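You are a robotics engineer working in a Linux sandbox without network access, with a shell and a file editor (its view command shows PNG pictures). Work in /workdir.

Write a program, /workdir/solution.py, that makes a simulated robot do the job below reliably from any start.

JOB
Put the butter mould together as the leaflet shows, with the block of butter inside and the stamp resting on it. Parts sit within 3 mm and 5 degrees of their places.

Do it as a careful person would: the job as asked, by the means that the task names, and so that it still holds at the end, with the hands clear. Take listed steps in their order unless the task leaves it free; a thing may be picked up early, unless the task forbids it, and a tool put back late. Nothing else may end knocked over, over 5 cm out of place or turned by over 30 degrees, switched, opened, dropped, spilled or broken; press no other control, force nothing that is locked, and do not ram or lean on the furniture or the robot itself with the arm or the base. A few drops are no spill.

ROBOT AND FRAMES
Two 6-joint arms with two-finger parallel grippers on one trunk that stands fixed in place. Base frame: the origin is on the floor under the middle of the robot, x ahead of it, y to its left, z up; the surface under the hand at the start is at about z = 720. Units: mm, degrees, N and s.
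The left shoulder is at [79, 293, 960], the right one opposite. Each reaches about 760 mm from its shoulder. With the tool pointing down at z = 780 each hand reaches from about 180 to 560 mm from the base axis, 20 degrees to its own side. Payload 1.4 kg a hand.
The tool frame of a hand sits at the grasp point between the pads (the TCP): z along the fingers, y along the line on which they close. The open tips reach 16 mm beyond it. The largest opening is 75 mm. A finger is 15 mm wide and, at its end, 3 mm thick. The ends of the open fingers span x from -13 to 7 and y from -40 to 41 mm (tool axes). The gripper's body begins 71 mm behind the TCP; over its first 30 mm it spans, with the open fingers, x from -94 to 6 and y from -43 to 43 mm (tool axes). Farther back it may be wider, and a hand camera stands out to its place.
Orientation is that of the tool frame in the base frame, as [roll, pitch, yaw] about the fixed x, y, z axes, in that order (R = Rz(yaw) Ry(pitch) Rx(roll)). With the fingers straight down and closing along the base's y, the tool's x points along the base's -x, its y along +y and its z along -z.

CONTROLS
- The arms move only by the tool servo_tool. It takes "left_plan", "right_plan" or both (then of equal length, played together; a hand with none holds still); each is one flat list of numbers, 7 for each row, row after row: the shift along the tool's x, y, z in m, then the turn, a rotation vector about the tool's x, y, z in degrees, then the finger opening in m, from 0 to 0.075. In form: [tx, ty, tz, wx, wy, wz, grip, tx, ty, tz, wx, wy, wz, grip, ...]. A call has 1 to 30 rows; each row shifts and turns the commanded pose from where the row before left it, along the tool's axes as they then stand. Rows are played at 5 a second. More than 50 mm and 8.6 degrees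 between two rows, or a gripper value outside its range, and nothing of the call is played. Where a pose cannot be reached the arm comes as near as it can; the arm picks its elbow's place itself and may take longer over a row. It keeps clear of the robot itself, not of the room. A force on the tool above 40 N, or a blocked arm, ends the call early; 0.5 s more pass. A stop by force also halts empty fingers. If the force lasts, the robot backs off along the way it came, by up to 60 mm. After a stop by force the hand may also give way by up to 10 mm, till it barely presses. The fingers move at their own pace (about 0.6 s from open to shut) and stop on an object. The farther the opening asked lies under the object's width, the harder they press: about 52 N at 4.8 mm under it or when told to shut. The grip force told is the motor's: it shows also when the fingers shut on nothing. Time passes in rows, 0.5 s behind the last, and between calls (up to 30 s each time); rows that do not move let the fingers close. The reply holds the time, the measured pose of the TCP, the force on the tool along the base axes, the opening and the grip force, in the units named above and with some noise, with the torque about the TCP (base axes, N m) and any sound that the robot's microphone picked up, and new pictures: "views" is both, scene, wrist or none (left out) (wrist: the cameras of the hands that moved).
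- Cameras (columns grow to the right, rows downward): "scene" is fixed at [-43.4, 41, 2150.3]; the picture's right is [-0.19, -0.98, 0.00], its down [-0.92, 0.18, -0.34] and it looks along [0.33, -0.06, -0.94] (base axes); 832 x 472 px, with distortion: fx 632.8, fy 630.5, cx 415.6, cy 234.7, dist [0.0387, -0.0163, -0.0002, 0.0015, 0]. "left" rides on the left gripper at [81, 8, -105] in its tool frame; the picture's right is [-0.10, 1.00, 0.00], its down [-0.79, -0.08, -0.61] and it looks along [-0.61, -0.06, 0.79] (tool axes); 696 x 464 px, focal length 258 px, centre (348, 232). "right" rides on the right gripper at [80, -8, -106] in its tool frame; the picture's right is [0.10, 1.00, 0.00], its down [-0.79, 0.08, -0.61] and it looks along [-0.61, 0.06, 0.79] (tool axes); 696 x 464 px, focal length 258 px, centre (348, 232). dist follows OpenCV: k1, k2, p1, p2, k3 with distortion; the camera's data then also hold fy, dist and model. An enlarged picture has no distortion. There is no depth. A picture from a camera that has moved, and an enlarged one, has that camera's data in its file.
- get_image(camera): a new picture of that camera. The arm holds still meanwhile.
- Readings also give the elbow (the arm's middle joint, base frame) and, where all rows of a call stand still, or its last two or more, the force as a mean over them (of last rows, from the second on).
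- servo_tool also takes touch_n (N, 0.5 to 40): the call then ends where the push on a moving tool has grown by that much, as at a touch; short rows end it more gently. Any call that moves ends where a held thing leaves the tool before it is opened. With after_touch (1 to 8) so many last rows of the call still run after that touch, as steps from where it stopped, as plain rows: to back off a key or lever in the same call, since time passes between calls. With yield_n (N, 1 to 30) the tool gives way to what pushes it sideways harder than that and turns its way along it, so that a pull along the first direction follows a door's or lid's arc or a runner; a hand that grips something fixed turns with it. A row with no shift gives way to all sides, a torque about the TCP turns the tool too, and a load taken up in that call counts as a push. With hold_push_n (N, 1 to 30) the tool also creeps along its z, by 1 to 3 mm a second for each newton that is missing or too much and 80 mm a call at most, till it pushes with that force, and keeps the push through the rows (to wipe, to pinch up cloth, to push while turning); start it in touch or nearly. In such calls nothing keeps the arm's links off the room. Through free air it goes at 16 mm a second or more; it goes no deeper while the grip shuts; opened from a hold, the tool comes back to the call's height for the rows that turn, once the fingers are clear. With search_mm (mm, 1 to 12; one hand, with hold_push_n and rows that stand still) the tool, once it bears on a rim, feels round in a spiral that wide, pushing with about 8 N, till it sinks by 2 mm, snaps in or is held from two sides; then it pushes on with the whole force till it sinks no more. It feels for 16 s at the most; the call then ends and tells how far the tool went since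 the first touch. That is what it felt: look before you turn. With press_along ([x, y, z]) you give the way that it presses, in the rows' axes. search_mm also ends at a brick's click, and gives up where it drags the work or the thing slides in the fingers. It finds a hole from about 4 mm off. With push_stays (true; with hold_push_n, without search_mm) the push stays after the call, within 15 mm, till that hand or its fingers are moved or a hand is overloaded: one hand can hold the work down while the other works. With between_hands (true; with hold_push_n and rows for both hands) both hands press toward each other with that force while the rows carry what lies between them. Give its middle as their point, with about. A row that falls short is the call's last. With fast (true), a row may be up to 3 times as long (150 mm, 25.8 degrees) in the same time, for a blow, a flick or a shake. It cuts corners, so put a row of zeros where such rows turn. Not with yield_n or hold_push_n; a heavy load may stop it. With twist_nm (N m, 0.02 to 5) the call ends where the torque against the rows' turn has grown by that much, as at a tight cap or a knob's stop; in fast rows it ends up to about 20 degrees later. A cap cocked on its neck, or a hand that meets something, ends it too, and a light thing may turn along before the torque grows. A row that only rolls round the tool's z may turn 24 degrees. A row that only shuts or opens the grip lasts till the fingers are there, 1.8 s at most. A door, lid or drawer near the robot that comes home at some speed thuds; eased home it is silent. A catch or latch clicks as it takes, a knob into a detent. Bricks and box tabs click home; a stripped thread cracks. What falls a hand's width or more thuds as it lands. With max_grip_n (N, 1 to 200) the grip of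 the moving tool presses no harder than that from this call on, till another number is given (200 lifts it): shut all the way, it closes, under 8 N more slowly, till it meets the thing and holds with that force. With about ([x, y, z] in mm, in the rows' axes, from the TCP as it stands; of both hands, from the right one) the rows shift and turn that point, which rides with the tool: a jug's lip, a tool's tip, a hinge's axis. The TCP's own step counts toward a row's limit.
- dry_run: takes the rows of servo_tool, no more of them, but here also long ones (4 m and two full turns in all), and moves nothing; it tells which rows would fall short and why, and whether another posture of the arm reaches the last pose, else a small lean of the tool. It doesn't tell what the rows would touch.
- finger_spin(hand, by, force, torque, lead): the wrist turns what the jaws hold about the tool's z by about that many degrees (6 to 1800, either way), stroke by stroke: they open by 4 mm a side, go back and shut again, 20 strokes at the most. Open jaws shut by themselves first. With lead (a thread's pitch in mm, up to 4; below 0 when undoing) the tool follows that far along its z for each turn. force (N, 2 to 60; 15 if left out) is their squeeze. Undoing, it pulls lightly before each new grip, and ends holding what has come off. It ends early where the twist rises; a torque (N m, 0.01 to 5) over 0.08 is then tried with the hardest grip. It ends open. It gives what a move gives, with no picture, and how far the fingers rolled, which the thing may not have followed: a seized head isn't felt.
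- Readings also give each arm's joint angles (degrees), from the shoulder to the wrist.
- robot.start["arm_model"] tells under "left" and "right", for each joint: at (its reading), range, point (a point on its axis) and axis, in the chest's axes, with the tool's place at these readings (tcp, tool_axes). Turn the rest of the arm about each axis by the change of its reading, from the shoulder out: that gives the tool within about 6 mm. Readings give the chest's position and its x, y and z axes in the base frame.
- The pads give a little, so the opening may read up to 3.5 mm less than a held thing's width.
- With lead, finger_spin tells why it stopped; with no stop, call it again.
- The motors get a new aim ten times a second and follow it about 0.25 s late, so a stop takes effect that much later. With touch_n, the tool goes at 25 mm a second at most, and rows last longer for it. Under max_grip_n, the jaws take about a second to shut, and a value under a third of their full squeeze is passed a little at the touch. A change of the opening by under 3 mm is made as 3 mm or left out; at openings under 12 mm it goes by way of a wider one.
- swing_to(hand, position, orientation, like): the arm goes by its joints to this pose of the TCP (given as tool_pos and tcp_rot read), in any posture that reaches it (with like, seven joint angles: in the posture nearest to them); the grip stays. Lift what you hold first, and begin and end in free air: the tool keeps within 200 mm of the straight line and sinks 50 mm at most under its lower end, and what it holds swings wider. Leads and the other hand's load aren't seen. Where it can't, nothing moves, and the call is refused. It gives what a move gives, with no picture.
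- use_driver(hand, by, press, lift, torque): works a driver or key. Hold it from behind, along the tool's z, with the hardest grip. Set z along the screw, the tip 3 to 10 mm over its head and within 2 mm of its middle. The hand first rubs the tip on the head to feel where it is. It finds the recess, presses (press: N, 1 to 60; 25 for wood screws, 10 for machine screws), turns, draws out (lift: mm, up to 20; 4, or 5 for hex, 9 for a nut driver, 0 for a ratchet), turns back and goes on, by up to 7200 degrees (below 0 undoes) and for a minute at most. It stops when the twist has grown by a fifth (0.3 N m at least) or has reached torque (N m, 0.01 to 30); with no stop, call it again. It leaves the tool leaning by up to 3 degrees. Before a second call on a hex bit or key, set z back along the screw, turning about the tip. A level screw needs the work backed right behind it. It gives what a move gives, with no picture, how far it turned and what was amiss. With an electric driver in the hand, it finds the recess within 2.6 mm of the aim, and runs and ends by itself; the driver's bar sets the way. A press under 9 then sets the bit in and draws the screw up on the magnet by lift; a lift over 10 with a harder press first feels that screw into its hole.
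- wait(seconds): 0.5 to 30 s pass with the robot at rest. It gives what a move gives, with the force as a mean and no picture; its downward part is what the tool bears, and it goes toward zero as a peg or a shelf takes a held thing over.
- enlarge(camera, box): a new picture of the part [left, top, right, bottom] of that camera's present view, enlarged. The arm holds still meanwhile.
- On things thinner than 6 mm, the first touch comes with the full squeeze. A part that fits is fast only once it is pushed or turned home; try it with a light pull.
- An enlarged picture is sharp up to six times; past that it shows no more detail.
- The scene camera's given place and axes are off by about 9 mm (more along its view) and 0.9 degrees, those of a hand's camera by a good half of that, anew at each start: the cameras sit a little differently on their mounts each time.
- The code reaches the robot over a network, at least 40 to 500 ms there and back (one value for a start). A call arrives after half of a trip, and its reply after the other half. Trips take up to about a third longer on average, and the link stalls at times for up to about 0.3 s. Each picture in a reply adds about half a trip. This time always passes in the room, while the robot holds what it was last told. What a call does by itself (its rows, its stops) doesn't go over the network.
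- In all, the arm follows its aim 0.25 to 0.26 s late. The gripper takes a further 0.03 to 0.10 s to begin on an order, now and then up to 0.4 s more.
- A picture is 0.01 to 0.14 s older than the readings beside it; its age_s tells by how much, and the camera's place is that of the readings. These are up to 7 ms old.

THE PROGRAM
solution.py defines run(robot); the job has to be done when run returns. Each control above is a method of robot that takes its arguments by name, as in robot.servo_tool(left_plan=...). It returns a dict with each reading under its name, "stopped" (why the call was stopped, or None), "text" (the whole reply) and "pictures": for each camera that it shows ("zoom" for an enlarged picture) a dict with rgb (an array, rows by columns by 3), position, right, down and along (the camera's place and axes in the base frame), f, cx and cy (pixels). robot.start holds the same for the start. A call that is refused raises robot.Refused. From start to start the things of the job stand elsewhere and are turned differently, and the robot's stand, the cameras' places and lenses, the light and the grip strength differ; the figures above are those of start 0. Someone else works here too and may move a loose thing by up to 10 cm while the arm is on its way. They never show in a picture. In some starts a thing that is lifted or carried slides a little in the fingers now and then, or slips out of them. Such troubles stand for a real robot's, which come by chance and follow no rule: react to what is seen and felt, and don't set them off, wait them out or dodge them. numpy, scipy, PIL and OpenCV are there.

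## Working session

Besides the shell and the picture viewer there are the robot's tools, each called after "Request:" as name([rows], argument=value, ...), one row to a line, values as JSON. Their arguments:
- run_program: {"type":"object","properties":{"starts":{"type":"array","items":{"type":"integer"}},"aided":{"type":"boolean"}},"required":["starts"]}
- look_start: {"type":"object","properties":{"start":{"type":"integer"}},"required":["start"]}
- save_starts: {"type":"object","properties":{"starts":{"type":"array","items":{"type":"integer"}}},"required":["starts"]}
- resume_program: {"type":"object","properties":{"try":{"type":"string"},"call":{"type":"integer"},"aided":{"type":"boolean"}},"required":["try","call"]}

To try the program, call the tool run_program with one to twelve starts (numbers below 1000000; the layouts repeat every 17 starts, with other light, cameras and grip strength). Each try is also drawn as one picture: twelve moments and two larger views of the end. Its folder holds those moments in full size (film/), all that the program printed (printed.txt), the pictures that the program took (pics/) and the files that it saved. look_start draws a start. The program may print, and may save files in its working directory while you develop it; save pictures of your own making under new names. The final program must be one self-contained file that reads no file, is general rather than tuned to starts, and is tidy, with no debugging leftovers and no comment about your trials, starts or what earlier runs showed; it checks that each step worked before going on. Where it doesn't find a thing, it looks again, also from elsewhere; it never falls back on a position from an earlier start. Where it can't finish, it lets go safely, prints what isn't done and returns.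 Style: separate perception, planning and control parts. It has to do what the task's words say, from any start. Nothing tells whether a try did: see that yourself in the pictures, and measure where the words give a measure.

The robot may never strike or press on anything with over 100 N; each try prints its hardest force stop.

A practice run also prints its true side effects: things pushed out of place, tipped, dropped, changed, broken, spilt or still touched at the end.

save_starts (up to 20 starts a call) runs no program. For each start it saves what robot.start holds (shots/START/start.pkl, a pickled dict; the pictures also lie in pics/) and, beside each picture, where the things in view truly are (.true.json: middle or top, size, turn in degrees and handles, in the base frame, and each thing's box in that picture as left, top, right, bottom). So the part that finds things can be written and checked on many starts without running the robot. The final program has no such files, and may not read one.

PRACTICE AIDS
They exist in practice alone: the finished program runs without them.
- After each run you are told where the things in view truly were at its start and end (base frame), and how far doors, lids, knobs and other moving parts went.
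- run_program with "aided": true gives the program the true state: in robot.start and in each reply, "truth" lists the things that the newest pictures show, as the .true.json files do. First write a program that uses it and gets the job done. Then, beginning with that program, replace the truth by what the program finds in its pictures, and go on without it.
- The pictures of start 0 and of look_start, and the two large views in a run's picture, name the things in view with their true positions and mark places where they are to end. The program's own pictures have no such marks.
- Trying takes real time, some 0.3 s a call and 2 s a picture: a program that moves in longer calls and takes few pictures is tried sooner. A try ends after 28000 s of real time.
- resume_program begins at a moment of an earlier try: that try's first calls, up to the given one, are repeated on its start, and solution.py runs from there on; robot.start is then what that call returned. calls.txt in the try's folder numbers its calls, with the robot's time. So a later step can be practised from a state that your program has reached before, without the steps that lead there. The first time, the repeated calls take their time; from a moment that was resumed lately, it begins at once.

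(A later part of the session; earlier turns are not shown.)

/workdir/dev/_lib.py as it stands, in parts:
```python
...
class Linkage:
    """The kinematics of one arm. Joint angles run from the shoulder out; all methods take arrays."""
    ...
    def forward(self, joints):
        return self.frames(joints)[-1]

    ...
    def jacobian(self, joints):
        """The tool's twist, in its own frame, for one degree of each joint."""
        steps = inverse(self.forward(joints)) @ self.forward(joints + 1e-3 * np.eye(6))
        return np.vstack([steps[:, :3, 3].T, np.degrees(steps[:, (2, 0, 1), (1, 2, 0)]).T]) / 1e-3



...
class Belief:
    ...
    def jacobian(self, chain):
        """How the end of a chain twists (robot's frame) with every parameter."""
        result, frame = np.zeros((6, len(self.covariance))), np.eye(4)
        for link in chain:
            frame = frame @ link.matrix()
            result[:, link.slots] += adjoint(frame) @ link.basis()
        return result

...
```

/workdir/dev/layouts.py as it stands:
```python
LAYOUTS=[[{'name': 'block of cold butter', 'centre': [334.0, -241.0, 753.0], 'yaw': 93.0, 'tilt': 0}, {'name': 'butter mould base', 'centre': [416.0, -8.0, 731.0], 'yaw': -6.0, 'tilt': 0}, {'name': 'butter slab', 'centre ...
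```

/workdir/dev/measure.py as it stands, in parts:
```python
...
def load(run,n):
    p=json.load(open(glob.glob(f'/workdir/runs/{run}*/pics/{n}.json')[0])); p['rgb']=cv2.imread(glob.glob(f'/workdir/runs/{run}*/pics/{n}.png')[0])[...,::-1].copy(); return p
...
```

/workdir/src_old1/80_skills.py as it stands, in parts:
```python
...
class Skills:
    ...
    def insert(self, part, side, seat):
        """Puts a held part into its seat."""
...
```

```bash
cd /workdir && cat src/80_skills.py src/90_job.py dev/harness.py
```

```text
class Mishap(Exception):
    """A step did not go as planned."""


class Skills:
    """What the hands can do, each step with its check."""

    ATTEMPTS = 5        # to get a part into its seat with one hold
    STRONG = 200.0      # no limit on the grip

    def __init__(self, robot):
        self.arms = {side: Arm(robot, side) for side in ("left", "right")}
        self.world = World(robot, self.arms)
        self.router, self.planner, self.held_width = Router(self.world), Planner(self.world), 0.0

    # Moving

    def _follow(self, side, path, speed=30.0, free=True):
        arm, hand = self.arms[side], self.world.hands[side]
        done = arm.follow(np.array(path) - hand.link.value, speed, free)
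        self.world.follow_arm(arm, not free)
        for load in self.world.borne_by(hand):
            if hand.width < 0.6 * self.held_width:
                self.world.lose(load)
                raise Mishap(f"the {load.name} left the fingers")
        if not done:
            raise Mishap(f"the {side} arm was stopped: {arm.reply['stopped'] or 'out of reach'}")

    def travel(self, side, goal):
        path = self.router.route(side, goal)
        if path is None:
            raise Mishap(f"the {side} arm has no free way")
        self._follow(side, path)

    def _travel_to(self, side, tool):
        self.travel(side, self.router.within_reach(side, tool))

    def park(self, side):
        arm = self.arms[side]
        if np.abs(self.world.hands[side].joints - POST).max() > 8:
            self.travel(side, POST)
        if arm.adrift:
            arm.anchor()
            self.world.follow_arm(arm, False)

    def _glide(self, side, tools, speed=8.0, free=False):
        """Moves the tool on straight lines through some poses."""
        tools, dense = [self.world.hands[side].pose] + list(tools), []
        for start, end in zip(tools, tools[1:]):
            count = 1 + int(np.linalg.norm(end[:3, 3] - start[:3, 3]) / 25)
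            dense += [between(start, end, (step + 1) / count) for step in range(count)]
        self._follow(side, self.router.within_reach(side, np.array(dense)), speed, free)

    def _settle(self, side, tool, point, tolerance):
        """Comes down to a pose from just above, again until a point on the tool is within tolerance."""
        hand = self.world.hands[side]
        above, target = self.router.within_reach(side, shift(z=(7, 0)) @ tool)
        for _ in range(5):
            self._follow(side, [above, target], 5)
            miss = apply(hand.pose, point) - apply(hand.linkage.forward(target), point)
            if np.linalg.norm(miss * (1, 1, 0.6)) < tolerance:
                return

    def _grip(self, side, opening, force=STRONG):
        self.arms[side].grip(float(opening), force)
        self.world.follow_arm(self.arms[side], False)

    def rise(self, side):
        """Takes a hand, with whatever it holds, straight up from the work."""
        hand = self.world.hands[side]
        if not self.world.borne_by(hand) and hand.width < 6:
            self._grip(side, 10)
        if hand.pose[2, 3] < TABLE + 160:
            self._glide(side, [shift(z=TABLE + 170 - hand.pose[2, 3]) @ hand.pose])

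    # Looking

    def _see(self, side, thing):
        """Brings the belief about a thing up to date; a thing that is not found near its place is lost."""
        world, support = self.world, None
        for camera, factor in ((side, 0), (side, 12), (other(side), 5)):
            world.loosen(thing.root, factor)
            support = world.look(camera, world.family(thing))[thing] or 0
            if support > (world.GOOD_FIT if factor else world.SURE_FIT):
                return
        if not isinstance(thing.parent, Hand):
            world.lose(thing)
        raise Mishap(f"the {thing.name} is not where it was")

    def _see_mould(self, side, part, seat):
        """Looks at a part and the mould with both hands' cameras; gives the part's supports."""
        world, base = self.world, self.world.base
        things = list(dict.fromkeys(world.family(base) + [part]))
        focus = np.vstack([part.corners, apply(base.pose @ seat, part.shape.corners)])
        looks = [world.look(other(side), things, np.vstack([focus, base.corners])), world.look(side, things, focus)]
        if max(look[base] or 0 for look in looks) < world.GOOD_FIT:
            self._see(side, base)
        return [look[part] for look in looks if look[part] is not None]

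    # Taking and letting go

    def take(self, carry):
        """Closes a hand on a thing; a part is then lifted clear."""
        world, thing, side = self.world, carry.thing, carry.side
        hand, planned = world.hands[side], thing.pose

        def tool(share=0.0):
            return hover(thing.pose @ carry.taken, share)

        def see():
            self._see(side, thing)
            if (offset(thing.pose, planned) > (30, 15)).any():
                raise Mishap(f"the {thing.name} lies otherwise than thought")

        self.park(other(side))
        self._grip(side, min(carry.width + thing.kind.play, FULL_OPENING))
        self._travel_to(side, tool(1))
        world.jostle(thing, 3)
        see()
        self._glide(side, [tool(0.5)], 12, free=True)
        see()
        self._settle(side, tool(0.38), PAD, min(2.0, 0.3 * (hand.width - carry.width)))
        self._glide(side, [tool()], 6)
        see()
        found, rise = to_twist(inverse(tool()) @ hand.pose), Planner.LIFT
        if abs(found[2]) > 6:
            raise Mishap(f"the fingers did not get round the {thing.name}")
        self._grip(side, 0, thing.kind.force)
        if abs(hand.width - carry.width + 1) > 4:
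            self._grip(side, min(carry.width + thing.kind.play, FULL_OPENING))
            raise Mishap(f"the fingers did not close on the {thing.name}")
        if thing.parent is world.base:
            rise += thing.kind.fit.rim
        self.held_width, bearer = hand.width, thing.root
        world.put(thing, hand, inverse(carry.held @ from_twist(found * (1, 0, 1, 0, 1, 0))), thing.kind.hold, 2)
        if thing.kind.fit:
            self._glide(side, [shift(z=rise) @ hand.pose], 6)
            world.jostle(bearer, 2)
            self._see(side, thing)

    def let_go(self, thing, parent=None):
        """Opens the hand that holds a thing and backs it off. The thing is then borne by `parent`, or by the table."""
        world, hand = self.world, thing.parent
        self.arms[hand.name].relax()
        self._grip(hand.name, release_opening(hand.width + 2))
        if parent:
            world.put(thing, parent, inverse(parent.pose) @ thing.pose, LEANING, 2)
        else:
            world.put(thing, None, lying_pose(thing.kind, thing.pose), LYING, 4)
        self._glide(hand.name, [shift(z=22) @ hand.pose @ shift(z=-25)])

    # Putting down

    def deliver(self, carry):
        """Brings a held thing to its seat or place."""
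        if carry.seat is not None:
            return self._insert(carry.thing, carry.side, carry.seat)
        thing, side = carry.thing, carry.side
        if thing.kind.fit:
            self._travel_to(side, shift(z=Planner.LIFT + 10) @ carry.place @ inverse(thing.link.value))
            self.world.loosen(thing, 2)
            self.world.look(side, [thing] + self.world.known_near(thing))
            self._glide(side, shift(z=(8, -5)) @ carry.place @ inverse(thing.link.value), 5)
        else:
            self._glide(side, slide_path(thing.pose, carry.place) @ inverse(thing.link.value))
        self.let_go(thing)
        self._see(side, thing)

    def _tool_for(self, part, place):
        """The tool's pose that brings a held part to a place in the base's frame."""
        return self.world.base.pose @ place @ inverse(part.link.value)

    def _off_seat(self, part, seat):
        """How far each corner of a part lies from where it would in a seat."""
        return apply(inverse(self.world.base.pose) @ part.pose, part.shape.corners) - apply(seat, part.shape.corners)

    def _insert(self, part, side, seat):
        world, fit = self.world, part.kind.fit
        self.park(other(side))
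        self._travel_to(side, self._tool_for(part, shift(z=fit.rim + 32) @ seat))
        for attempt in range(self.ATTEMPTS):
            world.loosen(part, 2.5)
            world.jostle(world.base, 2.5)
            if max(self._see_mould(side, part, seat), default=0) < world.SURE_FIT:
                self._see(side, part)
            ways = self.planner.entries(part, seat)
            if not ways:
                break
            poses = ways[attempt % len(ways)][1]
            self._line_up(part, side, seat, poses[0])
            self._feel_along(part, side, seat, poses[1:])
            if self._push_home(part, side, seat):
                self.let_go(part, world.base)
                return self._check_seated(part, side, seat)
            self._glide(side, [shift(z=fit.rim + 22 - self._off_seat(part, seat)[:, 2].min()) @ world.hands[side].pose], 6)
        raise Mishap(f"the {part.name} does not go in as it is held")

    def _line_up(self, part, side, seat, place):
        """Brings a part's lowest corner to just over the gap that it is to enter."""
        lowest = apply(place, part.shape.corners)[:, 2].argmin()
        wanted = apply(place, part.shape.corners[lowest]) - apply(seat, part.shape.corners[lowest])
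        for height in (7, 0, 0, 0):
            corner = apply(part.link.value, part.shape.corners[lowest])
            self._settle(side, self._tool_for(part, shift(z=height) @ place), corner, 2.0 if height else 1.0)
            self._see_mould(side, part, seat)
            if not height and np.linalg.norm((self._off_seat(part, seat)[lowest] - wanted) * (1, 1, 0.4)) < 1.4:
                return

    def _feel_along(self, part, side, seat, places):
        """Moves a part through some poses in which it touches the mould, and then looks where both have got to."""
        self._glide(side, self._tool_for(part, np.array(places)), 4)
        self.world.loosen(part, 1.5)
        self.world.jostle(self.world.base, 2.5)
        self._see_mould(side, part, seat)

    def _push_home(self, part, side, seat):
        """Lowers a part that has entered the mould, rocking it where it sticks; tells whether it got there."""
        fit, height, stalls = part.kind.fit, self._off_seat(part, seat)[:, 2].max(), 0
        while height > fit.drop + 2.5:
            if height > fit.rim - 3.5 or stalls > 2:
                return False
            goal = shift(z=max(height - 26, fit.drop - fit.press)) @ seat
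            rocks = [goal @ turn(axis, angle) for axis in "xyz" for angle in (1.5, -1.5)] if stalls else []
            self._feel_along(part, side, seat, rocks + [goal])
            before, height = height, self._off_seat(part, seat)[:, 2].max()
            stalls += height > before - 3
        return True

    def _check_seated(self, part, side, seat):
        """Makes sure that a released part lies in its seat; otherwise notes where it does lie."""
        world, released = self.world, shift(z=-part.kind.fit.drop) @ part.link.value
        world.jostle(world.base, 1.5)
        world.put_in_seat(part, seat)
        if np.mean(self._see_mould(side, part, seat) or 0) > world.SURE_FIT:
            return
        world.put(part, world.base, released, LEANING, 3)
        seen = max(self._see_mould(side, part, seat), default=0) > world.GOOD_FIT
        if seen and (offset(part.link.value, seat) < (3, 4)).all():
            return world.put_in_seat(part, seat)
        if not seen:
            world.lose(part)
        raise Mishap(f"the {part.name} is not in its seat")
# ----------------------------------------------------------------------------
# The job
# ----------------------------------------------------------------------------

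class Job:
    """Works through the leaflet's steps, and starts anew from what it sees when one goes wrong."""

    MOST_CARRIES, MOST_REPEATS = 45, 5

    def __init__(self, robot):
        self.robot, self.skills, self.mishaps = robot, Skills(robot), collections.Counter()
        self.world, self.planner = self.skills.world, self.skills.planner
        self.unsettled, self.tries = False, 0

    def run(self):
        self._begin()
        for _ in range(self.MOST_CARRIES):
            try:
                if not self._advance():
                    break
            except (Mishap, self.robot.Refused) as mishap:
                print(f"Trouble: {mishap}")
                self.unsettled = True
                self.mishaps[str(mishap)] += 1
                if self.mishaps[str(mishap)] > self.MOST_REPEATS:
                    break
        self._withdraw()
        self._report()

    def _begin(self):
        for side in self.world.hands:
            calibrated = self.world.calibrate(self.world.cameras[side])
            self.skills.park(side)
            if not calibrated:
                self.world.calibrate(self.world.whole_view(side))

    def _advance(self):
        """Makes the next carry; tells whether there was one to make."""
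        if self.unsettled:
            self._step_back()
        self._locate()
        held = self.world.held()
        self.tries = self.tries + 1 if held else 0
        carry = self.planner.onward(held, may_seat=self.tries < 2) if held else self.planner.next_carry()
        if carry is None:
            return False
        if not np.isfinite(carry.cost):
            raise Mishap("no hand has a way to make the next step")
        if not held:
            try:
                self.skills.take(carry)
            except Mishap:
                self.planner.discourage(carry)
                raise
        self.skills.deliver(carry)
        return True

    def _step_back(self):
        """Frees the hands from whatever they were doing; a part stays in the fingers."""
        held = self.world.held()
        if held and not held.kind.fit:
            self.skills.let_go(held)
        for side in self.world.hands:
            self.skills.rise(side)
        for side, arm in self.skills.arms.items():
            if arm.adrift:
                self.skills.park(side)
        self.unsettled = False

    def _missing(self):
        return [thing for thing in self.world.lost() if thing is self.world.base or thing.kind.fit or self.world.borne_by(thing)]

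    def _locate(self):
        """Finds what is lost: from the posts, and then from one lookout after another."""
        world, skills = self.world, self.skills
        if not self._missing():
            return
        for side in world.hands:
            skills.park(side)
        world.survey()
        for posture, side in itertools.product(LOOKOUTS, world.hands):
            if self._missing():
                skills.park(other(side))
                skills.travel(side, posture)
                world.survey()
        world.note_ground()
        if self._missing():
            raise Mishap(f"the {self._missing()[0].name} is nowhere to be seen")

    def _withdraw(self):
        """Puts down what is still held and takes both hands clear."""
        for _ in range(3):
            try:
                self._step_back()
                held = self.world.held()
                if held:
                    self.skills.deliver(self.planner.onward(held, may_seat=False))
                for side in self.world.hands:
                    self.skills.park(side)
                return
            except (Mishap, self.robot.Refused) as mishap:
                print(f"Trouble: {mishap}")

    def _report(self):
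        undone = [part.name for part in self.world.loose_parts()]
        print("Not in place: " + ", ".join(undone) if undone else "The mould is put together.")


def run(robot):
    Job(robot).run()
import pickle,time,os,traceback
np.set_printoptions(precision=1,suppress=True,linewidth=200)
LOG=open('log.txt','w',buffering=1); COUNT=[0]; CALLS=[0]; STATE={'t':0,'truth':{}}
def log(*a): print('[%d %.0fs]'%(CALLS[0],STATE['t']),*a,file=LOG)
NAMES={'base':'butter mould base','side board':'grooved side board','end board':'dark end board','hoop':'mould hoop','butter':'block of cold butter','stamp':'butter stamp','slab':'butter slab','long rack':'long board rack','short rack':'short board rack'}
SHORT={'base':'B','side board':'S','end board':'E','hoop':'H','butter':'Bu','stamp':'St','slab':'Sl','long rack':'LR','short rack':'SR','leaflet':'Lf'}
class Spy:
    def __init__(s,r): s._r=r; s.start=r.start; s.Refused=r.Refused
    def __getattr__(s,n):
        f=getattr(s._r,n)
        def g(**k):
            if CALLS[0]>=globals().get('MAXCALLS',700): raise Enough()
            CALLS[0]+=1; out=f(**k); STATE['t']=out.get('time_s',STATE['t'])
            if out.get('truth'): STATE['truth']=out['truth']
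            if out.get('stopped') or any('out of reach' in x for x in out): log('STOP',n,out.get('stopped'),[(x,out[x]) for x in out if 'reach' in x])
            snd=[(x,out[x]) for x in out if 'sound' in x or 'heard' in x or 'micro' in x]
            if snd: log('SOUND',snd)
            return out
        return g
def truth_error(w,th):
    T=[t for t in STATE['truth'] if t['name']==NAMES.get(th.name)]; B=[t for t in STATE['truth'] if t['name']==NAMES['base']]
    if not T: return ''
    mid=lambda x:apply(x.pose,(x.shape.corners.min(0)+x.shape.corners.max(0))/2)
    c=mid(th); t=min(T,key=lambda t:np.linalg.norm(c-t['centre'])); e=c-t['centre']
    if B and th is not w.base and not w.base.lost and np.linalg.norm(c-mid(w.base))<170: return '<%.0f,%.0f,%.0f>'%tuple(e-(mid(w.base)-B[0]['centre']))
    return '(%.0f,%.0f,%.0f)'%tuple(e)
def overlay(world,view,bodies,text):
    im=np.clip(view.image,0,255).astype(np.uint8)[...,::-1].copy(); bodies=[b for b in bodies if not b.root.lost]
    if bodies:
        for u in EdgeSamples(world.belief,view,bodies,world.occluders(view.camera)).pixel: cv2.circle(im,tuple(np.int32(u*16)),12,(255,255,0),-1,cv2.LINE_AA,4)
    cv2.rectangle(im,(0,0),(8*len(text),18),(0,0,0),-1); cv2.putText(im,text,(4,14),0,0.45,(255,255,255),1)
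    cv2.imwrite('ov_%03d.jpg'%COUNT[0],im,[cv2.IMWRITE_JPEG_QUALITY,80])
def wrap(cls,name,before=None,after=None):
    f=getattr(cls,name)
    def g(self,*a,**k):
        if before: before(self,*a,**k)
        try: r=f(self,*a,**k)
        except Mishap as e:
            if not getattr(e,'logged',0): e.logged=1; log('MISHAP',e,'in',name)
            raise
        if after: after(self,r,*a,**k)
        return r
    setattr(cls,name,g)
import io,zlib,base64
def known_objects():
    table={}
    for n,v in list(globals().items()):
        if isinstance(v,type) and v.__module__==World.__module__ or n in('Carry','Holds'): table['c:'+n]=v
        if isinstance(v,Kind):
            table['k:'+v.name]=v; table['s:'+v.name]=v.shape
            if v.fit:
                for i,seat in enumerate(v.fit.seats):
                    for j,p in enumerate(seat): table['p:%s:%d:%d'%(v.name,i,j)]=p
    return table
def dumps(obj,keep=None):
    ids={id(v):k for k,v in known_objects().items()}
    class P(pickle.Pickler):
        def persistent_id(s,o):
            if isinstance(o,Spy): return 'robot'
            if isinstance(o,np.ndarray) and o.ndim==3 and o.size>200000:
                return ('img',cv2.imencode('.png',np.clip(o+.5,0,255).astype(np.uint8))[1].tobytes()) if o is keep else 'none'
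            return ids.get(id(o))
    b=io.BytesIO(); P(b,4).dump(obj); return zlib.compress(b.getvalue(),1)
def loads(data,robot=None):
    table=dict(known_objects(),robot=robot,none=None)
    class U(pickle.Unpickler):
        def persistent_load(s,k): return cv2.imdecode(np.frombuffer(k[1],np.uint8),1).astype(np.float32) if isinstance(k,tuple) else table[k]
    return U(io.BytesIO(zlib.decompress(data))).load()
DUMPS=[0]
def before_fit(self,view,bodies): STATE['before']=self.belief.save()
def after_fit(self,sup,view,bodies):
    if DUMPS[0]<30 and any(v is not None and v<0.68 and (b.seat is None or v<0.5) for b,v in sup.items()):
        DUMPS[0]+=1; now=self.belief.save(); self.belief.restore(STATE['before'])
        open('fit_%03d.pkl'%(COUNT[0]+1),'wb').write(dumps((self,view,bodies,STATE['truth']),view.image)); self.belief.restore(now)
    COUNT[0]+=1; s=' '.join('%s=%s'%(SHORT[b.name],'-' if v is None else '%.2f'%v) for b,v in sup.items())
    overlay(self,view,bodies,f'{COUNT[0]} {view.camera} {s}')
    log('   look',COUNT[0],view.camera[0],s,' '.join(SHORT[b.name]+truth_error(self,b) for b in (bodies[:1]+bodies[1:][-1:]) if truth_error(self,b)))
wrap(World,'fit',before=before_fit,after=after_fit)
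wrap(World,'find',after=lambda s,r,th,*a:log(' find',th.name,r,th.pose[:3,3] if r else '','%.0f tilt %.0f'%(heading(th.pose),tilt(th.pose)) if r else '',truth_error(s,th) if r else ''))
def after_survey(self,pics):
    for p in pics: COUNT[0]+=1; overlay(self,p.view,self.known(),f'{COUNT[0]} survey {p.view.camera}')
    log(' survey',COUNT[0],'lost',[t.name for t in self.lost()])
wrap(World,'survey',after=after_survey)
wrap(World,'calibrate',after=lambda s,r,v:log('calibrate',v.camera,r))
def show(c):
    if c is None or c.thing is None: return str(c and 'NO WAY')
    return '%s %s cost %.1f %s %s'%(c.thing.name,c.side,c.cost,'' if c.taken is None else to_twist(c.taken@DOWN),'SEAT %s'%c.seat[:2,3] if c.seat is not None else 'TABLE %s %s'%(c.place[:2,3],offset(c.place,c.thing.pose)))
wrap(Planner,'next_carry',after=lambda s,r:log('=== PLAN',show(r)))
wrap(Planner,'onward',after=lambda s,r,*a,**k:log('=== ONWARD',show(r)))
wrap(Skills,'take',after=lambda s,r,c:log(' taken, width',s.held_width,'in hand',to_twist(c.held@c.thing.link.value)))
def rel(s,r,side,part,seat): log('  REL',to_twist(inverse(seat)@inverse(s.world.base.pose)@part.pose),'base',s.world.base.pose[:2,3],'%.1f'%heading(s.world.base.pose))
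wrap(Skills,'_see_mould',after=rel)
for n in ('_line_up','_feel_along','let_go','_check_seated','rise','deliver'): wrap(Skills,n,before=lambda s,*a,n=n,**k:log(' >',n))
wrap(Skills,'_push_home',after=lambda s,r,*a:log(' > push_home',r))
wrap(Skills,'_check_seated',after=lambda s,r,p,*a:log(' SEATED',p.name))
wrap(Skills,'travel'); wrap(Job,'_advance',before=lambda s:open('state_%03d.pkl'%CALLS[0],'wb').write(dumps((s,CALLS[0],COUNT[0]))))
MOVES=[]
def before_follow(s,path,speed=30.0,free=True,**k): MOVES.append(dict(side=s.side,path=np.array(path),speed=speed,free=free,q0=s.joints.copy(),aim0=s.aim.copy(),droop=s.droop.copy(),dir0=s.direction.copy()))
def after_follow(s,r,*a,**k): MOVES[-1].update(call=CALLS[0],q=s.joints.copy(),aim=s.aim.copy(),dir=s.direction.copy(),done=r,force=s.reply[s.side+'_contact_force'],torque=s.reply[s.side+'_ft_torque'],width=s.width,by=[f.name for f in traceback.extract_stack() if f.name not in('g','_follow','after_follow')][-2:])
wrap(Arm,'follow',before=before_follow,after=after_follow)
class Enough(BaseException): pass
_run=run
def run(robot):
    t=time.time()
    try:
        if 'RESUME' in globals():
            job,CALLS[0],COUNT[0]=loads(base64.b64decode(RESUME),Spy(robot)); Job._begin=lambda s:None; job.run()
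        else: _run(Spy(robot))
    except Enough: print('ENOUGH')
    except Exception: log(traceback.format_exc()); print('CRASH',traceback.format_exc()[-600:])
    pickle.dump(MOVES,open('moves.pkl','wb')); log('END real %.0f s'%(time.time()-t))
```

```bash
cd /workdir; cat dev/x_joint.py dev/resume.sh dev/brief.sh dev/span.sh dev/moves.py dev/ed.py
```

```text
import pickle
def run(robot):
    arm=Arm(robot,'left'); R=[]
    def rec(tag): R.append((tag,arm.aim.copy(),arm.joints.copy(),np.delete(arm.reply['left_joint angles'],2),arm.reply['time_s']))
    q=np.array([10,40,75,-6,91,0.])
    arm.follow([np.array([10,15,92,30,90,0.]),q]); rec('go')
    for j,n in ((2,20),(3,18),(1,28)):
        for sign in (1,-1):
            for k in range(n+(4 if sign<0 else 0)):
                arm._play([arm.aim+sign*0.15*np.eye(6)[j]]); rec('ramp%d'%j)
    up=np.array([0,-0.7,-0.5,1.2,0,0])
    for tag,k,speed in (('s5',1,5),('s2',1,1.5),('long',2.5,5)):
        for _ in range(8):
            arm.follow([q+k*up,q],speed,False); rec(tag)
            if tag=='s5': arm._play([arm.aim]*3); rec('rest')
    pickle.dump(R,open('R.pkl','wb'))
#!/bin/bash
# dev/resume.sh runs/NNN/state_XXX.pkl [extra files]
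f=$1; shift
echo "RESUME='$(base64 -w0 $f)'" > /tmp/resume_data.py
python3 /workdir/dev/build.py dev/harness.py /tmp/resume_data.py "$@"
#!/bin/bash
# brief log: plans, mishaps, results
grep -E "===|MISHAP|SEATED|STOP|SOUND|taken|push_home False|survey|END|Error" $1/log.txt | cut -c1-170
#!/bin/bash
# span.sh rundir from to
awk -v a=$2 -v b=$3 '{n=substr($1,2)+0} n>=a && n<=b' $1/log.txt | cut -c1-${4:-135}
import sys,pickle; sys.path.insert(0,'/workdir/dev')
from offline import *
M=pickle.load(open(sys.argv[1]+'/moves.pkl','rb')); lo,hi=(int(x) for x in sys.argv[2:4]) if len(sys.argv)>2 else (0,9999)
f=lambda a,p='%5.1f':' '.join(p%x for x in a)
for m in M:
    if 'q' not in m or not lo<=m['call']<=hi: continue
    L=Linkage(m['side']); t=m['path'][-1]; e=(L.forward(m['q'])-L.forward(t))[:3,3]
    print(m['call'],m['by'][-1][:7].ljust(7),'F' if m['free'] else 'c','err',f(m['q']-t),'|xyz',f(e),'|dir',''.join('-0+'[int(d)+1] for d in m['dir']),'|aim-q',f(m['aim']-m['q']),'|dr',f(m['droop']))
def sub(f,a,b,n=1):
    f=f if '/' in f else __import__('glob').glob('/workdir/src/%s*'%f)[0]
    s=open(f).read(); assert s.count(a)>=1,(f,a); assert n==0 or s.count(a)==1,('many',f,a); open(f,'w').write(s.replace(a,b))
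def cut(f,a,b,new):
    """replace from a up to (not including) b"""
    f=f if '/' in f else __import__('glob').glob('/workdir/src/%s*'%f)[0]
    s=open(f).read(); i=s.index(a); j=s.index(b,i) if b else len(s); open(f,'w').write(s[:i]+new+s[j:])
```

```bash
cd /workdir && cat > /tmp/a.py <<'EOF'
import pickle,numpy as np
np.set_printoptions(precision=2,suppress=True,linewidth=200)
R=pickle.load(open('runs/018_start2/R.pkl','rb'))
import matplotlib; matplotlib.use('Agg'); import matplotlib.pyplot as plt
fig,ax=plt.subplots(2,3,figsize=(15,9))
for i,j in enumerate((1,2,3)):
    S=[r for r in R if r[0]=='ramp%d'%j]
    a=np.array([r[1] for r in S]); q=np.array([r[2] for r in S])
    ax[0,i].plot(a[:,j],q[:,j],'.-'); ax[0,i].set_title('joint %d'%j); ax[0,i].grid()
    for k in (1,2,3): ax[1,i].plot(q[:,k]-q[0,k],'.-',label=str(k))
    ax[1,i].legend(); ax[1,i].grid()
plt.tight_layout(); plt.savefig('/tmp/ramp.png',dpi=70)
q0=np.array([10,40,75,-6,91,0.])
for r in R:
    if not r[0].startswith('ramp'): print(r[0].ljust(5),r[2]-q0,'aim',r[1]-q0,'%.1f'%r[4])
EOF
python3 /tmp/a.py
```

```text
Traceback (most recent call last):
  File "/tmp/a.py", line 4, in <module>
    import matplotlib; matplotlib.use('Agg'); import matplotlib.pyplot as plt
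    ^^^^^^^^^^^^^^^^^
ModuleNotFoundError: No module named 'matplotlib'
```

```bash
cd /workdir && cat > /tmp/a.py <<'EOF'
import pickle,numpy as np
np.set_printoptions(precision=2,suppress=True,linewidth=200)
R=pickle.load(open('runs/018_start2/R.pkl','rb'))
q0=np.array([10,40,75,-6,91,0.])
for j in (2,3,1):
    S=[r for r in R if r[0]=='ramp%d'%j]
    a=np.array([r[1] for r in S])-q0; q=np.array([r[2] for r in S])-q0
    print('joint',j); print(' aim',a[:,j]); print(' q  ',q[:,j])
for r in R:
    if not r[0].startswith('ramp'): print(r[0].ljust(5),r[2]-q0,'aim',r[1]-q0,'%.1f'%r[4])
EOF
python3 /tmp/a.py
```

```text
joint 2
 aim [-0.95 -0.8  -0.65 -0.5  -0.35 -0.2  -0.05  0.1   0.25  0.4   0.55  0.7   0.85  1.    1.15  1.3   1.45  1.6   1.75  1.9   1.75  1.6   1.45  1.3   1.15  1.    0.85  0.7   0.55  0.4   0.25  0.1  -0.05
 -0.2  -0.35 -0.5  -0.65 -0.8  -0.95 -1.1  -1.25 -1.4  -1.55 -1.7 ]
 q   [-0.09 -0.09 -0.02 -0.01 -0.01 -0.02 -0.04 -0.03 -0.03 -0.02 -0.02 -0.02  0.01 -0.02 -0.02  0.41  0.38  0.38  0.6   0.87  0.81  0.81  0.81  0.81  0.81  0.79  0.79  0.79  0.82  0.81  0.81  0.81  0.81
  0.81  0.81  0.25  0.24  0.24  0.13 -0.1  -0.11 -0.19 -0.19 -0.27]
joint 3
 aim [-0.75 -0.6  -0.45 -0.3  -0.15  0.    0.15  0.3   0.45  0.6   0.75  0.9   1.05  1.2   1.35  1.5   1.65  1.8   1.65  1.5   1.35  1.2   1.05  0.9   0.75  0.6   0.45  0.3   0.15  0.   -0.15 -0.3  -0.45
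 -0.6  -0.75 -0.9  -1.05 -1.2  -1.35 -1.5 ]
 q   [-0.31 -0.28 -0.28 -0.28 -0.31 -0.28 -0.28 -0.21 -0.21 -0.21 -0.11  0.12  0.12  0.22  0.22  0.23  0.82  0.82  0.82  0.82  0.82  0.81  0.91  0.82  0.82  0.88  0.89  0.82  0.82  0.82  0.79  0.79  0.79
  0.79  0.51  0.49  0.49  0.2   0.2  -0.22]
joint 1
 aim [1.85 2.   2.15 2.3  2.45 2.6  2.75 2.9  3.05 3.2  3.35 3.5  3.65 3.8  3.95 4.1  4.25 4.4  4.55 4.7  4.85 5.   5.15 5.3  5.45 5.6  5.75 5.9  5.75 5.6  5.45 5.3  5.15 5.   4.85 4.7  4.55 4.4  4.25
 4.1  3.95 3.8  3.65 3.5  3.35 3.2  3.05 2.9  2.75 2.6  2.45 2.3  2.15 2.   1.85 1.7  1.55 1.4  1.25 1.1 ]
 q   [0.46 0.49 0.79 0.86 1.02 1.12 1.18 1.3  1.46 1.51 1.8  1.81 2.11 2.23 2.36 2.5  2.61 2.72 3.08 3.08 3.3  3.32 3.62 3.64 3.64 3.8  4.13 4.5  4.51 4.5  4.49 4.48 4.46 4.46 4.42 4.41 4.41 4.4  4.4
 4.39 4.38 4.38 4.37 4.36 4.35 4.37 4.37 4.33 4.33 4.33 4.32 4.32 4.31 4.29 4.21 4.1  3.99 3.79 3.73 3.41]
go    [-0.34  0.39  0.11  0.8   0.19 -0.19] aim [-0.42  1.7  -1.1  -0.9   0.85 -0.75] 4.0
s5    [ 0.44  0.02 -0.1  -0.11 -0.38  0.02] aim [ 0.75  1.32  0.99 -1.68 -1.03  0.93] 117.6
rest  [ 0.44  0.02 -0.1  -0.11 -0.38  0.02] aim [ 0.75  1.32  0.99 -1.68 -1.03  0.93] 118.7
s5    [ 0.13 -0.12  0.4  -0.79  0.09  0.2 ] aim [-0.09  1.32  0.99 -1.68  0.67  0.93] 121.5
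rest  [ 0.13 -0.12  0.41 -0.89  0.09  0.2 ] aim [-0.09  1.32  0.99 -1.68  0.67  0.93] 122.7
s5    [-0.04 -0.21  0.29 -0.63 -0.75 -0.11] aim [-0.09  1.32  0.99 -1.68 -1.03 -0.57] 125.2
rest  [-0.04 -0.21  0.29 -0.6  -0.75 -0.11] aim [-0.09  1.32  0.99 -1.68 -1.03 -0.57] 126.4
s5    [-0.03 -0.29 -0.09 -0.3  -0.   -0.09] aim [-0.09  1.32  0.99 -1.68  0.67 -0.57] 128.9
rest  [-0.03 -0.29 -0.07 -0.37 -0.   -0.09] aim [-0.09  1.32  0.99 -1.68  0.67 -0.57] 130.1
s5    [ 0.   -0.24 -0.13 -0.19  0.   -0.08] aim [-0.09  1.32  0.99 -1.68  0.67 -0.57] 132.4
rest  [ 0.01 -0.24 -0.13 -0.22  0.01 -0.08] aim [-0.09  1.32  0.99 -1.68  0.67 -0.57] 133.6
s5    [-0.03 -0.2  -0.01 -0.5  -0.01 -0.09] aim [-0.09  1.32  0.99 -1.68  0.67 -0.57] 136.0
rest  [-0.03 -0.21 -0.01 -0.5  -0.01 -0.09] aim [-0.09  1.32  0.99 -1.68  0.67 -0.57] 137.1
s5    [ 0.01 -0.21 -0.11 -0.6   0.01 -0.08] aim [-0.09  1.32  0.99 -1.68  0.67 -0.57] 139.6
rest  [ 0.01 -0.22 -0.12 -0.59  0.01 -0.08] aim [-0.09  1.32  0.99 -1.68  0.67 -0.57] 140.7
s5    [-0.05 -0.36  0.3  -0.82 -0.01 -0.09] aim [-0.09  1.32  0.99 -1.68  0.67 -0.57] 143.3
rest  [-0.03 -0.36  0.3  -0.92  0.04 -0.09] aim [-0.09  1.32  0.99 -1.68  0.67 -0.57] 144.4
s2    [ 0.01 -0.21  0.17 -0.73  0.01 -0.08] aim [-0.09  1.32  0.99 -1.68  0.67 -0.57] 148.4
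s2    [ 0.01 -0.4  -0.02 -0.33  0.   -0.08] aim [-0.09  1.32  0.99 -1.68  0.67 -0.57] 152.6
s2    [ 0.01 -0.28  0.28 -0.41  0.01 -0.08] aim [-0.09  1.32  0.99 -1.68  0.67 -0.57] 156.5
s2    [ 0.02 -0.28  0.01 -0.11  0.07 -0.09] aim [-0.09  1.32  0.99 -1.68  0.67 -0.57] 160.9
s2    [ 0.03 -0.31 -0.27  0.21  0.11 -0.08] aim [-0.09  1.32  0.99 -1.68  0.67 -0.57] 165.1
s2    [ 0.11 -0.41  0.4  -0.3  -0.13 -0.03] aim [-0.09  1.32  0.99 -1.68 -1.03 -0.57] 169.0
s2    [-0.   -0.46  0.43 -0.41  0.1  -0.08] aim [-0.09  1.32  0.99 -1.68  0.67 -0.57] 173.4
s2    [ 0.04 -0.7   0.42 -0.37 -0.13 -0.08] aim [-0.09  1.32  0.99 -1.68 -1.03 -0.57] 177.6
long  [ 0.01 -0.8   0.88 -0.5   0.06 -0.08] aim [-0.09  1.32  0.99 -1.68  0.67 -0.57] 180.7
long  [ 0.09 -0.7   0.08  0.3   0.64 -0.07] aim [-0.09  1.32  0.99 -1.68  0.67 -0.57] 183.9
long  [ 0.   -0.63  0.5  -0.29 -0.2  -0.08] aim [-0.09  1.32  0.99 -1.68 -1.03 -0.57] 187.1
long  [ 0.02 -0.88  0.51 -0.01  0.31 -0.08] aim [-0.09  1.32  0.99 -1.68  0.67 -0.57] 190.2
long  [-0.03 -0.68  0.31 -0.01 -0.36 -0.02] aim [-0.09  1.32  0.99 -1.68 -1.03 -0.57] 193.4
long  [-0.02 -0.64  0.39 -0.09  0.3  -0.09] aim [-0.09  1.32  0.99 -1.68  0.67 -0.57] 196.6
long  [ 0.01 -0.51 -0.13  0.37 -0.23 -0.03] aim [-0.09  1.32  0.99 -1.68 -1.03 -0.57] 199.8
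long  [-0.01 -0.8   0.61 -0.4   0.3  -0.08] aim [-0.09  1.32  0.99 -1.68  0.67 -0.57] 202.9
```

```bash
cd /workdir && cat dev/offline.py; which gcc cc g++ clang; nproc; free -g; python3 -c "import numba" ; cat > /tmp/a.py <<'EOF'
import sys,pickle,glob; sys.path.insert(0,'/workdir/dev')
from offline import *
np.set_printoptions(precision=2,suppress=True,linewidth=200)
for run in sorted(glob.glob('runs/015*/moves.pkl')):
    M=[m for m in pickle.load(open(run,'rb')) if 'q' in m]
    X=[];Y=[]
    for m in M:
        L=Linkage(m['side']); T=L.forward(m['q']); J=L.jacobian(m['q']); R=T[:3,:3]
        Jv=R@J[:3]*1e-3*180/np.pi; Jw=R@J[3:]
        Y.append(Jv.T@m['force']+Jw.T@m['torque']); X.append(m['aim']-m['q'])
    X=np.array(X);Y=np.array(Y); free=np.array([m['free'] for m in M])
    print(run,len(M))
    for j in range(6):
        k=np.polyfit(np.radians(X[:,j]),Y[:,j],1)
        print('  j',j,'K %.1f'%k[0],'corr %.2f'%np.corrcoef(X[:,j],Y[:,j])[0,1],'sd tau %.2f'%Y[:,j].std(),'x range',X[:,j].min().round(1),X[:,j].max().round(1))
EOF
python3 /tmp/a.py
```

```text
"""A fake robot that replays the survey pictures."""
import sys,pickle,glob,time; sys.path.insert(0,'/workdir'); sys.path.insert(0,'/workdir/dev')
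import numpy as np, cv2
src='\n\n'.join(open(f).read() for f in sorted(glob.glob('/workdir/src/*.py')))
open('/workdir/dev/_lib.py','w').write(src)
from _lib import *
from layouts import LAYOUTS
np.set_printoptions(precision=1,suppress=True,linewidth=200)
class Fake:
    def __init__(s,n):
        s.d=pickle.load(open(glob.glob(f'/workdir/runs/01[23]_start{n}/survey.pkl')[0],'rb')); s.start=s.d['start']; s.zooms=0
    def get_image(s,camera): return s.d[camera]
    def enlarge(s,camera,box):
        s.zooms+=1
        p=dict(s.d[camera]['pictures'][camera]); rgb=np.ascontiguousarray(p['rgb']); l,t,r,b=box; H,W=rgb.shape[:2]
        if np.any(p.get('dist',0)):
            K=np.array([[p['f'],0,p['cx']-.5],[0,p.get('fy',p['f']),p['cy']-.5],[0,0,1]]); rgb=cv2.undistort(rgb,K,np.array(p['dist'],float))
        k=min(W/(r-l),H/(b-t),1.5); im=cv2.resize(rgb[t:b,l:r],None,fx=k,fy=k,interpolation=cv2.INTER_CUBIC)
        p.update(rgb=im,fy=p.get('fy',p['f'])*k,f=p['f']*k,cx=(p['cx']-l)*k,cy=(p['cy']-t)*k,dist=0)
        return {'pictures':{'zoom':p}}
NAMES={'base':'butter mould base','side board':'grooved side board','end board':'dark end board','hoop':'mould hoop','butter':'block of cold butter','stamp':'butter stamp','slab':'butter slab','long rack':'long board rack','short rack':'short board rack'}
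def error(thing,truth):
    c=apply(thing.pose,thing.shape.corners.mean(0)); T=[t for t in truth if t['name']==NAMES.get(thing.name)]
    if not T: return None
    t=min(T,key=lambda t:np.linalg.norm(c[:2]-t['centre'][:2])); dy=90 if thing.kind is END_BOARD else 0
    return np.linalg.norm(c[:2]-t['centre'][:2]),(heading(thing.pose)-t['yaw']-dy+90)%180-90
def overlay(world,view,things,scale=1):
    im=np.clip(view.image,0,255).astype(np.uint8)[...,::-1].copy()
    if things:
        S=EdgeSamples(world.belief,view,things,world.occluders(view.camera))
        for u in S.pixel: cv2.circle(im,tuple(np.int32(u*16)),8,(255,255,0),-1,cv2.LINE_AA,4)
    return im
def parked(n):
    R=Fake(n); arms={s:Arm(R,s) for s in ('left','right')}; w=World(R,arms)
    cal=[w.calibrate(w.cameras[s]) for s in arms]
    for s,a in arms.items():
        mount=inverse(a.linkage.forward(a.joints))@camera_pose(R.start['pictures'][s])
        a.joints=a.linkage.inverse(camera_pose(R.d[s]['pictures'][s])@inverse(mount)); w.follow_arm(a,False)
    return R,arms,w,cal
2
               total        used        free      shared  buff/cache   available
Mem:               3           0           3           0           0           3
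Swap:              0           0           0which: no gcc in (/usr/local/sbin:/usr/local/bin:/usr/sbin:/usr/bin:/sbin:/bin)
which: no cc in (/usr/local/sbin:/usr/local/bin:/usr/sbin:/usr/bin:/sbin:/bin)
which: no g++ in (/usr/local/sbin:/usr/local/bin:/usr/sbin:/usr/bin:/sbin:/bin)
which: no clang in (/usr/local/sbin:/usr/local/bin:/usr/sbin:/usr/bin:/sbin:/bin)
Traceback (most recent call last):
  File "<string>", line 1, in <module>
    import numba
ModuleNotFoundError: No module named 'numba'
```

```bash
cd /workdir && ls runs/*/moves.pkl; sed -i 's/015\*/01*/' /tmp/a.py; python3 /tmp/a.py; df -h /workdir | tail -1; du -sh runs
```

```text
runs/016_start2/moves.pkl
runs/017_start2/moves.pkl
runs/016_start2/moves.pkl 0
/dev/vda        252G  2.5G   79G   3% /
934M	runsTraceback (most recent call last):
  File "/tmp/a.py", line 14, in <module>
    k=np.polyfit(np.radians(X[:,j]),Y[:,j],1)
                            ~^^^^^
IndexError: too many indices for array: array is 1-dimensional, but 2 were indexed
```

```bash
cd /workdir && sed -i 's/runs\/01\*/runs\/017*/' /tmp/a.py; python3 /tmp/a.py
```

```text
runs/017_start2/moves.pkl 41
  j 0 K -15.4 corr -0.30 sd tau 0.29 x range -0.7 0.5
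  j 1 K -9.4 corr -0.53 sd tau 0.50 x range -2.6 3.5
  j 2 K -11.8 corr -0.52 sd tau 0.48 x range -3.8 2.3
  j 3 K 9.3 corr 0.44 sd tau 0.40 x range -1.8 1.9
  j 4 K -1.3 corr -0.18 sd tau 0.08 x range -1.0 1.1
  j 5 K -2.3 corr -0.71 sd tau 0.04 x range -1.0 1.1
```

```bash
cd /workdir && python3 - <<'EOF'
import sys; sys.path.insert(0,'dev')
from layouts import LAYOUTS
import numpy as np
for i,l in (LAYOUTS.items() if isinstance(LAYOUTS,dict) else enumerate(LAYOUTS)):
    print(i,str(l)[:400])
EOF
```

```text
0 [{'name': 'block of cold butter', 'centre': [334.0, -241.0, 753.0], 'yaw': 93.0, 'tilt': 0}, {'name': 'butter mould base', 'centre': [416.0, -8.0, 731.0], 'yaw': -6.0, 'tilt': 0}, {'name': 'butter slab', 'centre': [358.0, -213.0, 725.0], 'yaw': -100.0, 'tilt': 0}, {'name': 'butter stamp', 'centre': [504.0, -473.0, 749.0], 'yaw': 121.0, 'tilt': 0}, {'name': 'dark end board', 'centre': [369.0, 131.0
1 [{'name': 'block of cold butter', 'centre': [550.0, -99.0, 753.0], 'yaw': 169.0, 'tilt': 0}, {'name': 'butter mould base', 'centre': [340.0, 32.0, 731.0], 'yaw': -87.0, 'tilt': 0}, {'name': 'butter slab', 'centre': [505.0, -96.0, 725.0], 'yaw': -104.0, 'tilt': 0}, {'name': 'butter stamp', 'centre': [563.0, -417.0, 749.0], 'yaw': -105.0, 'tilt': 0}, {'name': 'dark end board', 'centre': [392.0, 238.
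2 [{'name': 'block of cold butter', 'centre': [364.0, -94.0, 751.0], 'yaw': -41.0, 'tilt': 10}, {'name': 'butter mould base', 'centre': [629.0, -29.0, 731.0], 'yaw': -108.0, 'tilt': 0}, {'name': 'butter slab', 'centre': [328.0, -35.0, 725.0], 'yaw': -122.0, 'tilt': 0}, {'name': 'butter stamp', 'centre': [207.0, -198.0, 749.0], 'yaw': -137.0, 'tilt': 0}, {'name': 'dark end board', 'centre': [510.0, 1
3 [{'name': 'block of cold butter', 'centre': [367.0, -486.0, 743.0], 'yaw': -145.0, 'tilt': 0}, {'name': 'butter mould base', 'centre': [487.0, 50.0, 731.0], 'yaw': 173.0, 'tilt': 0}, {'name': 'butter slab', 'centre': [376.0, -220.0, 725.0], 'yaw': -88.0, 'tilt': 0}, {'name': 'butter stamp', 'centre': [561.0, -468.0, 749.0], 'yaw': 97.0, 'tilt': 0}, {'name': 'dark end board', 'centre': [384.0, 261.
4 [{'name': 'block of cold butter', 'centre': [488.0, -282.0, 743.0], 'yaw': 58.0, 'tilt': 0}, {'name': 'butter mould base', 'centre': [485.0, 19.0, 731.0], 'yaw': 172.0, 'tilt': 0}, {'name': 'butter slab', 'centre': [397.0, -194.0, 725.0], 'yaw': -89.0, 'tilt': 0}, {'name': 'butter stamp', 'centre': [404.0, -434.0, 749.0], 'yaw': -43.0, 'tilt': 0}, {'name': 'dark end board', 'centre': [366.0, 216.0
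5 [{'name': 'block of cold butter', 'centre': [492.0, -31.0, 743.0], 'yaw': -79.0, 'tilt': 0}, {'name': 'butter mould base', 'centre': [434.0, 125.0, 731.0], 'yaw': -170.0, 'tilt': 0}, {'name': 'butter slab', 'centre': [381.0, -191.0, 725.0], 'yaw': -85.0, 'tilt': 0}, {'name': 'butter stamp', 'centre': [400.0, -344.0, 749.0], 'yaw': 103.0, 'tilt': 0}, {'name': 'dark end board', 'centre': [358.0, 270
6 [{'name': 'block of cold butter', 'centre': [590.0, -128.0, 743.0], 'yaw': 140.0, 'tilt': 0}, {'name': 'butter mould base', 'centre': [443.0, 58.0, 731.0], 'yaw': 149.0, 'tilt': 0}, {'name': 'butter slab', 'centre': [349.0, -198.0, 725.0], 'yaw': -93.0, 'tilt': 0}, {'name': 'butter stamp', 'centre': [550.0, -258.0, 749.0], 'yaw': 62.0, 'tilt': 0}, {'name': 'dark end board', 'centre': [322.0, 254.0
7 [{'name': 'block of cold butter', 'centre': [531.0, -152.0, 743.0], 'yaw': -11.0, 'tilt': 0}, {'name': 'butter mould base', 'centre': [468.0, 63.0, 731.0], 'yaw': -171.0, 'tilt': 0}, {'name': 'butter slab', 'centre': [381.0, -160.0, 725.0], 'yaw': -89.0, 'tilt': 0}, {'name': 'butter stamp', 'centre': [366.0, -318.0, 749.0], 'yaw': -63.0, 'tilt': 0}, {'name': 'dark end board', 'centre': [466.0, 388
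8 [{'name': 'block of cold butter', 'centre': [340.0, -141.0, 743.0], 'yaw': -116.0, 'tilt': 0}, {'name': 'butter mould base', 'centre': [520.0, -124.0, 731.0], 'yaw': -4.0, 'tilt': 0}, {'name': 'butter slab', 'centre': [378.0, -327.0, 725.0], 'yaw': -94.0, 'tilt': 0}, {'name': 'butter stamp', 'centre': [350.0, -525.0, 749.0], 'yaw': -88.0, 'tilt': 0}, {'name': 'dark end board', 'centre': [442.0, 15
9 [{'name': 'block of cold butter', 'centre': [298.0, -286.0, 749.0], 'yaw': -85.0, 'tilt': 14}, {'name': 'butter mould base', 'centre': [534.0, -118.0, 731.0], 'yaw': -110.0, 'tilt': 0}, {'name': 'butter mould leaflet', 'centre': [786.0, -114.0, 853.0], 'yaw': -82.0, 'tilt': 0}, {'name': 'butter slab', 'centre': [368.0, -358.0, 725.0], 'yaw': -94.0, 'tilt': 0}, {'name': 'butter stamp', 'centre': [3
10 [{'name': 'block of cold butter', 'centre': [346.0, -190.0, 753.0], 'yaw': 8.0, 'tilt': 0}, {'name': 'butter mould base', 'centre': [456.0, 2.0, 731.0], 'yaw': -119.0, 'tilt': 0}, {'name': 'butter slab', 'centre': [337.0, -236.0, 725.0], 'yaw': -89.0, 'tilt': 0}, {'name': 'butter stamp', 'centre': [300.0, -522.0, 749.0], 'yaw': -165.0, 'tilt': 0}, {'name': 'dark end board', 'centre': [343.0, 284.0
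11 [{'name': 'block of cold butter', 'centre': [359.0, -274.0, 743.0], 'yaw': 88.0, 'tilt': 0}, {'name': 'butter mould base', 'centre': [530.0, -119.0, 731.0], 'yaw': -121.0, 'tilt': 0}, {'name': 'butter slab', 'centre': [444.0, -338.0, 725.0], 'yaw': -92.0, 'tilt': 0}, {'name': 'butter stamp', 'centre': [475.0, -516.0, 749.0], 'yaw': -91.0, 'tilt': 0}, {'name': 'dark end board', 'centre': [497.0, 14
12 [{'name': 'block of cold butter', 'centre': [261.0, -68.0, 743.0], 'yaw': -81.0, 'tilt': 0}, {'name': 'butter mould base', 'centre': [511.0, -216.0, 731.0], 'yaw': 89.0, 'tilt': 0}, {'name': 'butter mould leaflet', 'centre': [738.0, -27.0, 853.0], 'yaw': -94.0, 'tilt': 0}, {'name': 'butter slab', 'centre': [283.0, -234.0, 725.0], 'yaw': -96.0, 'tilt': 0}, {'name': 'butter stamp', 'centre': [286.0,
13 [{'name': 'block of cold butter', 'centre': [297.0, -120.0, 743.0], 'yaw': 67.0, 'tilt': 0}, {'name': 'butter mould base', 'centre': [529.0, -204.0, 731.0], 'yaw': -48.0, 'tilt': 0}, {'name': 'butter slab', 'centre': [271.0, -273.0, 725.0], 'yaw': -130.0, 'tilt': 0}, {'name': 'butter stamp', 'centre': [392.0, -395.0, 749.0], 'yaw': -153.0, 'tilt': 0}, {'name': 'dark end board', 'centre': [549.0, 6
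14 [{'name': 'block of cold butter', 'centre': [392.0, -40.0, 743.0], 'yaw': 65.0, 'tilt': 0}, {'name': 'butter mould base', 'centre': [575.0, -62.0, 731.0], 'yaw': 54.0, 'tilt': 0}, {'name': 'butter slab', 'centre': [400.0, -303.0, 725.0], 'yaw': -91.0, 'tilt': 0}, {'name': 'butter stamp', 'centre': [503.0, -532.0, 749.0], 'yaw': 71.0, 'tilt': 0}, {'name': 'dark end board', 'centre': [384.0, 160.0, 
15 [{'name': 'block of cold butter', 'centre': [439.0, -275.0, 750.0], 'yaw': 71.0, 'tilt': 10}, {'name': 'butter mould base', 'centre': [498.0, -54.0, 731.0], 'yaw': 150.0, 'tilt': 0}, {'name': 'butter slab', 'centre': [370.0, -298.0, 725.0], 'yaw': -86.0, 'tilt': 0}, {'name': 'butter stamp', 'centre': [432.0, -431.0, 749.0], 'yaw': -18.0, 'tilt': 0}, {'name': 'dark end board', 'centre': [363.0, 225
16 [{'name': 'block of cold butter', 'centre': [475.0, -350.0, 750.0], 'yaw': -94.0, 'tilt': 14}, {'name': 'butter mould base', 'centre': [493.0, -63.0, 731.0], 'yaw': -30.0, 'tilt': 0}, {'name': 'butter slab', 'centre': [407.0, -323.0, 725.0], 'yaw': -83.0, 'tilt': 0}, {'name': 'butter stamp', 'centre': [346.0, -473.0, 749.0], 'yaw': 97.0, 'tilt': 0}, {'name': 'dark end board', 'centre': [394.0, 218
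```

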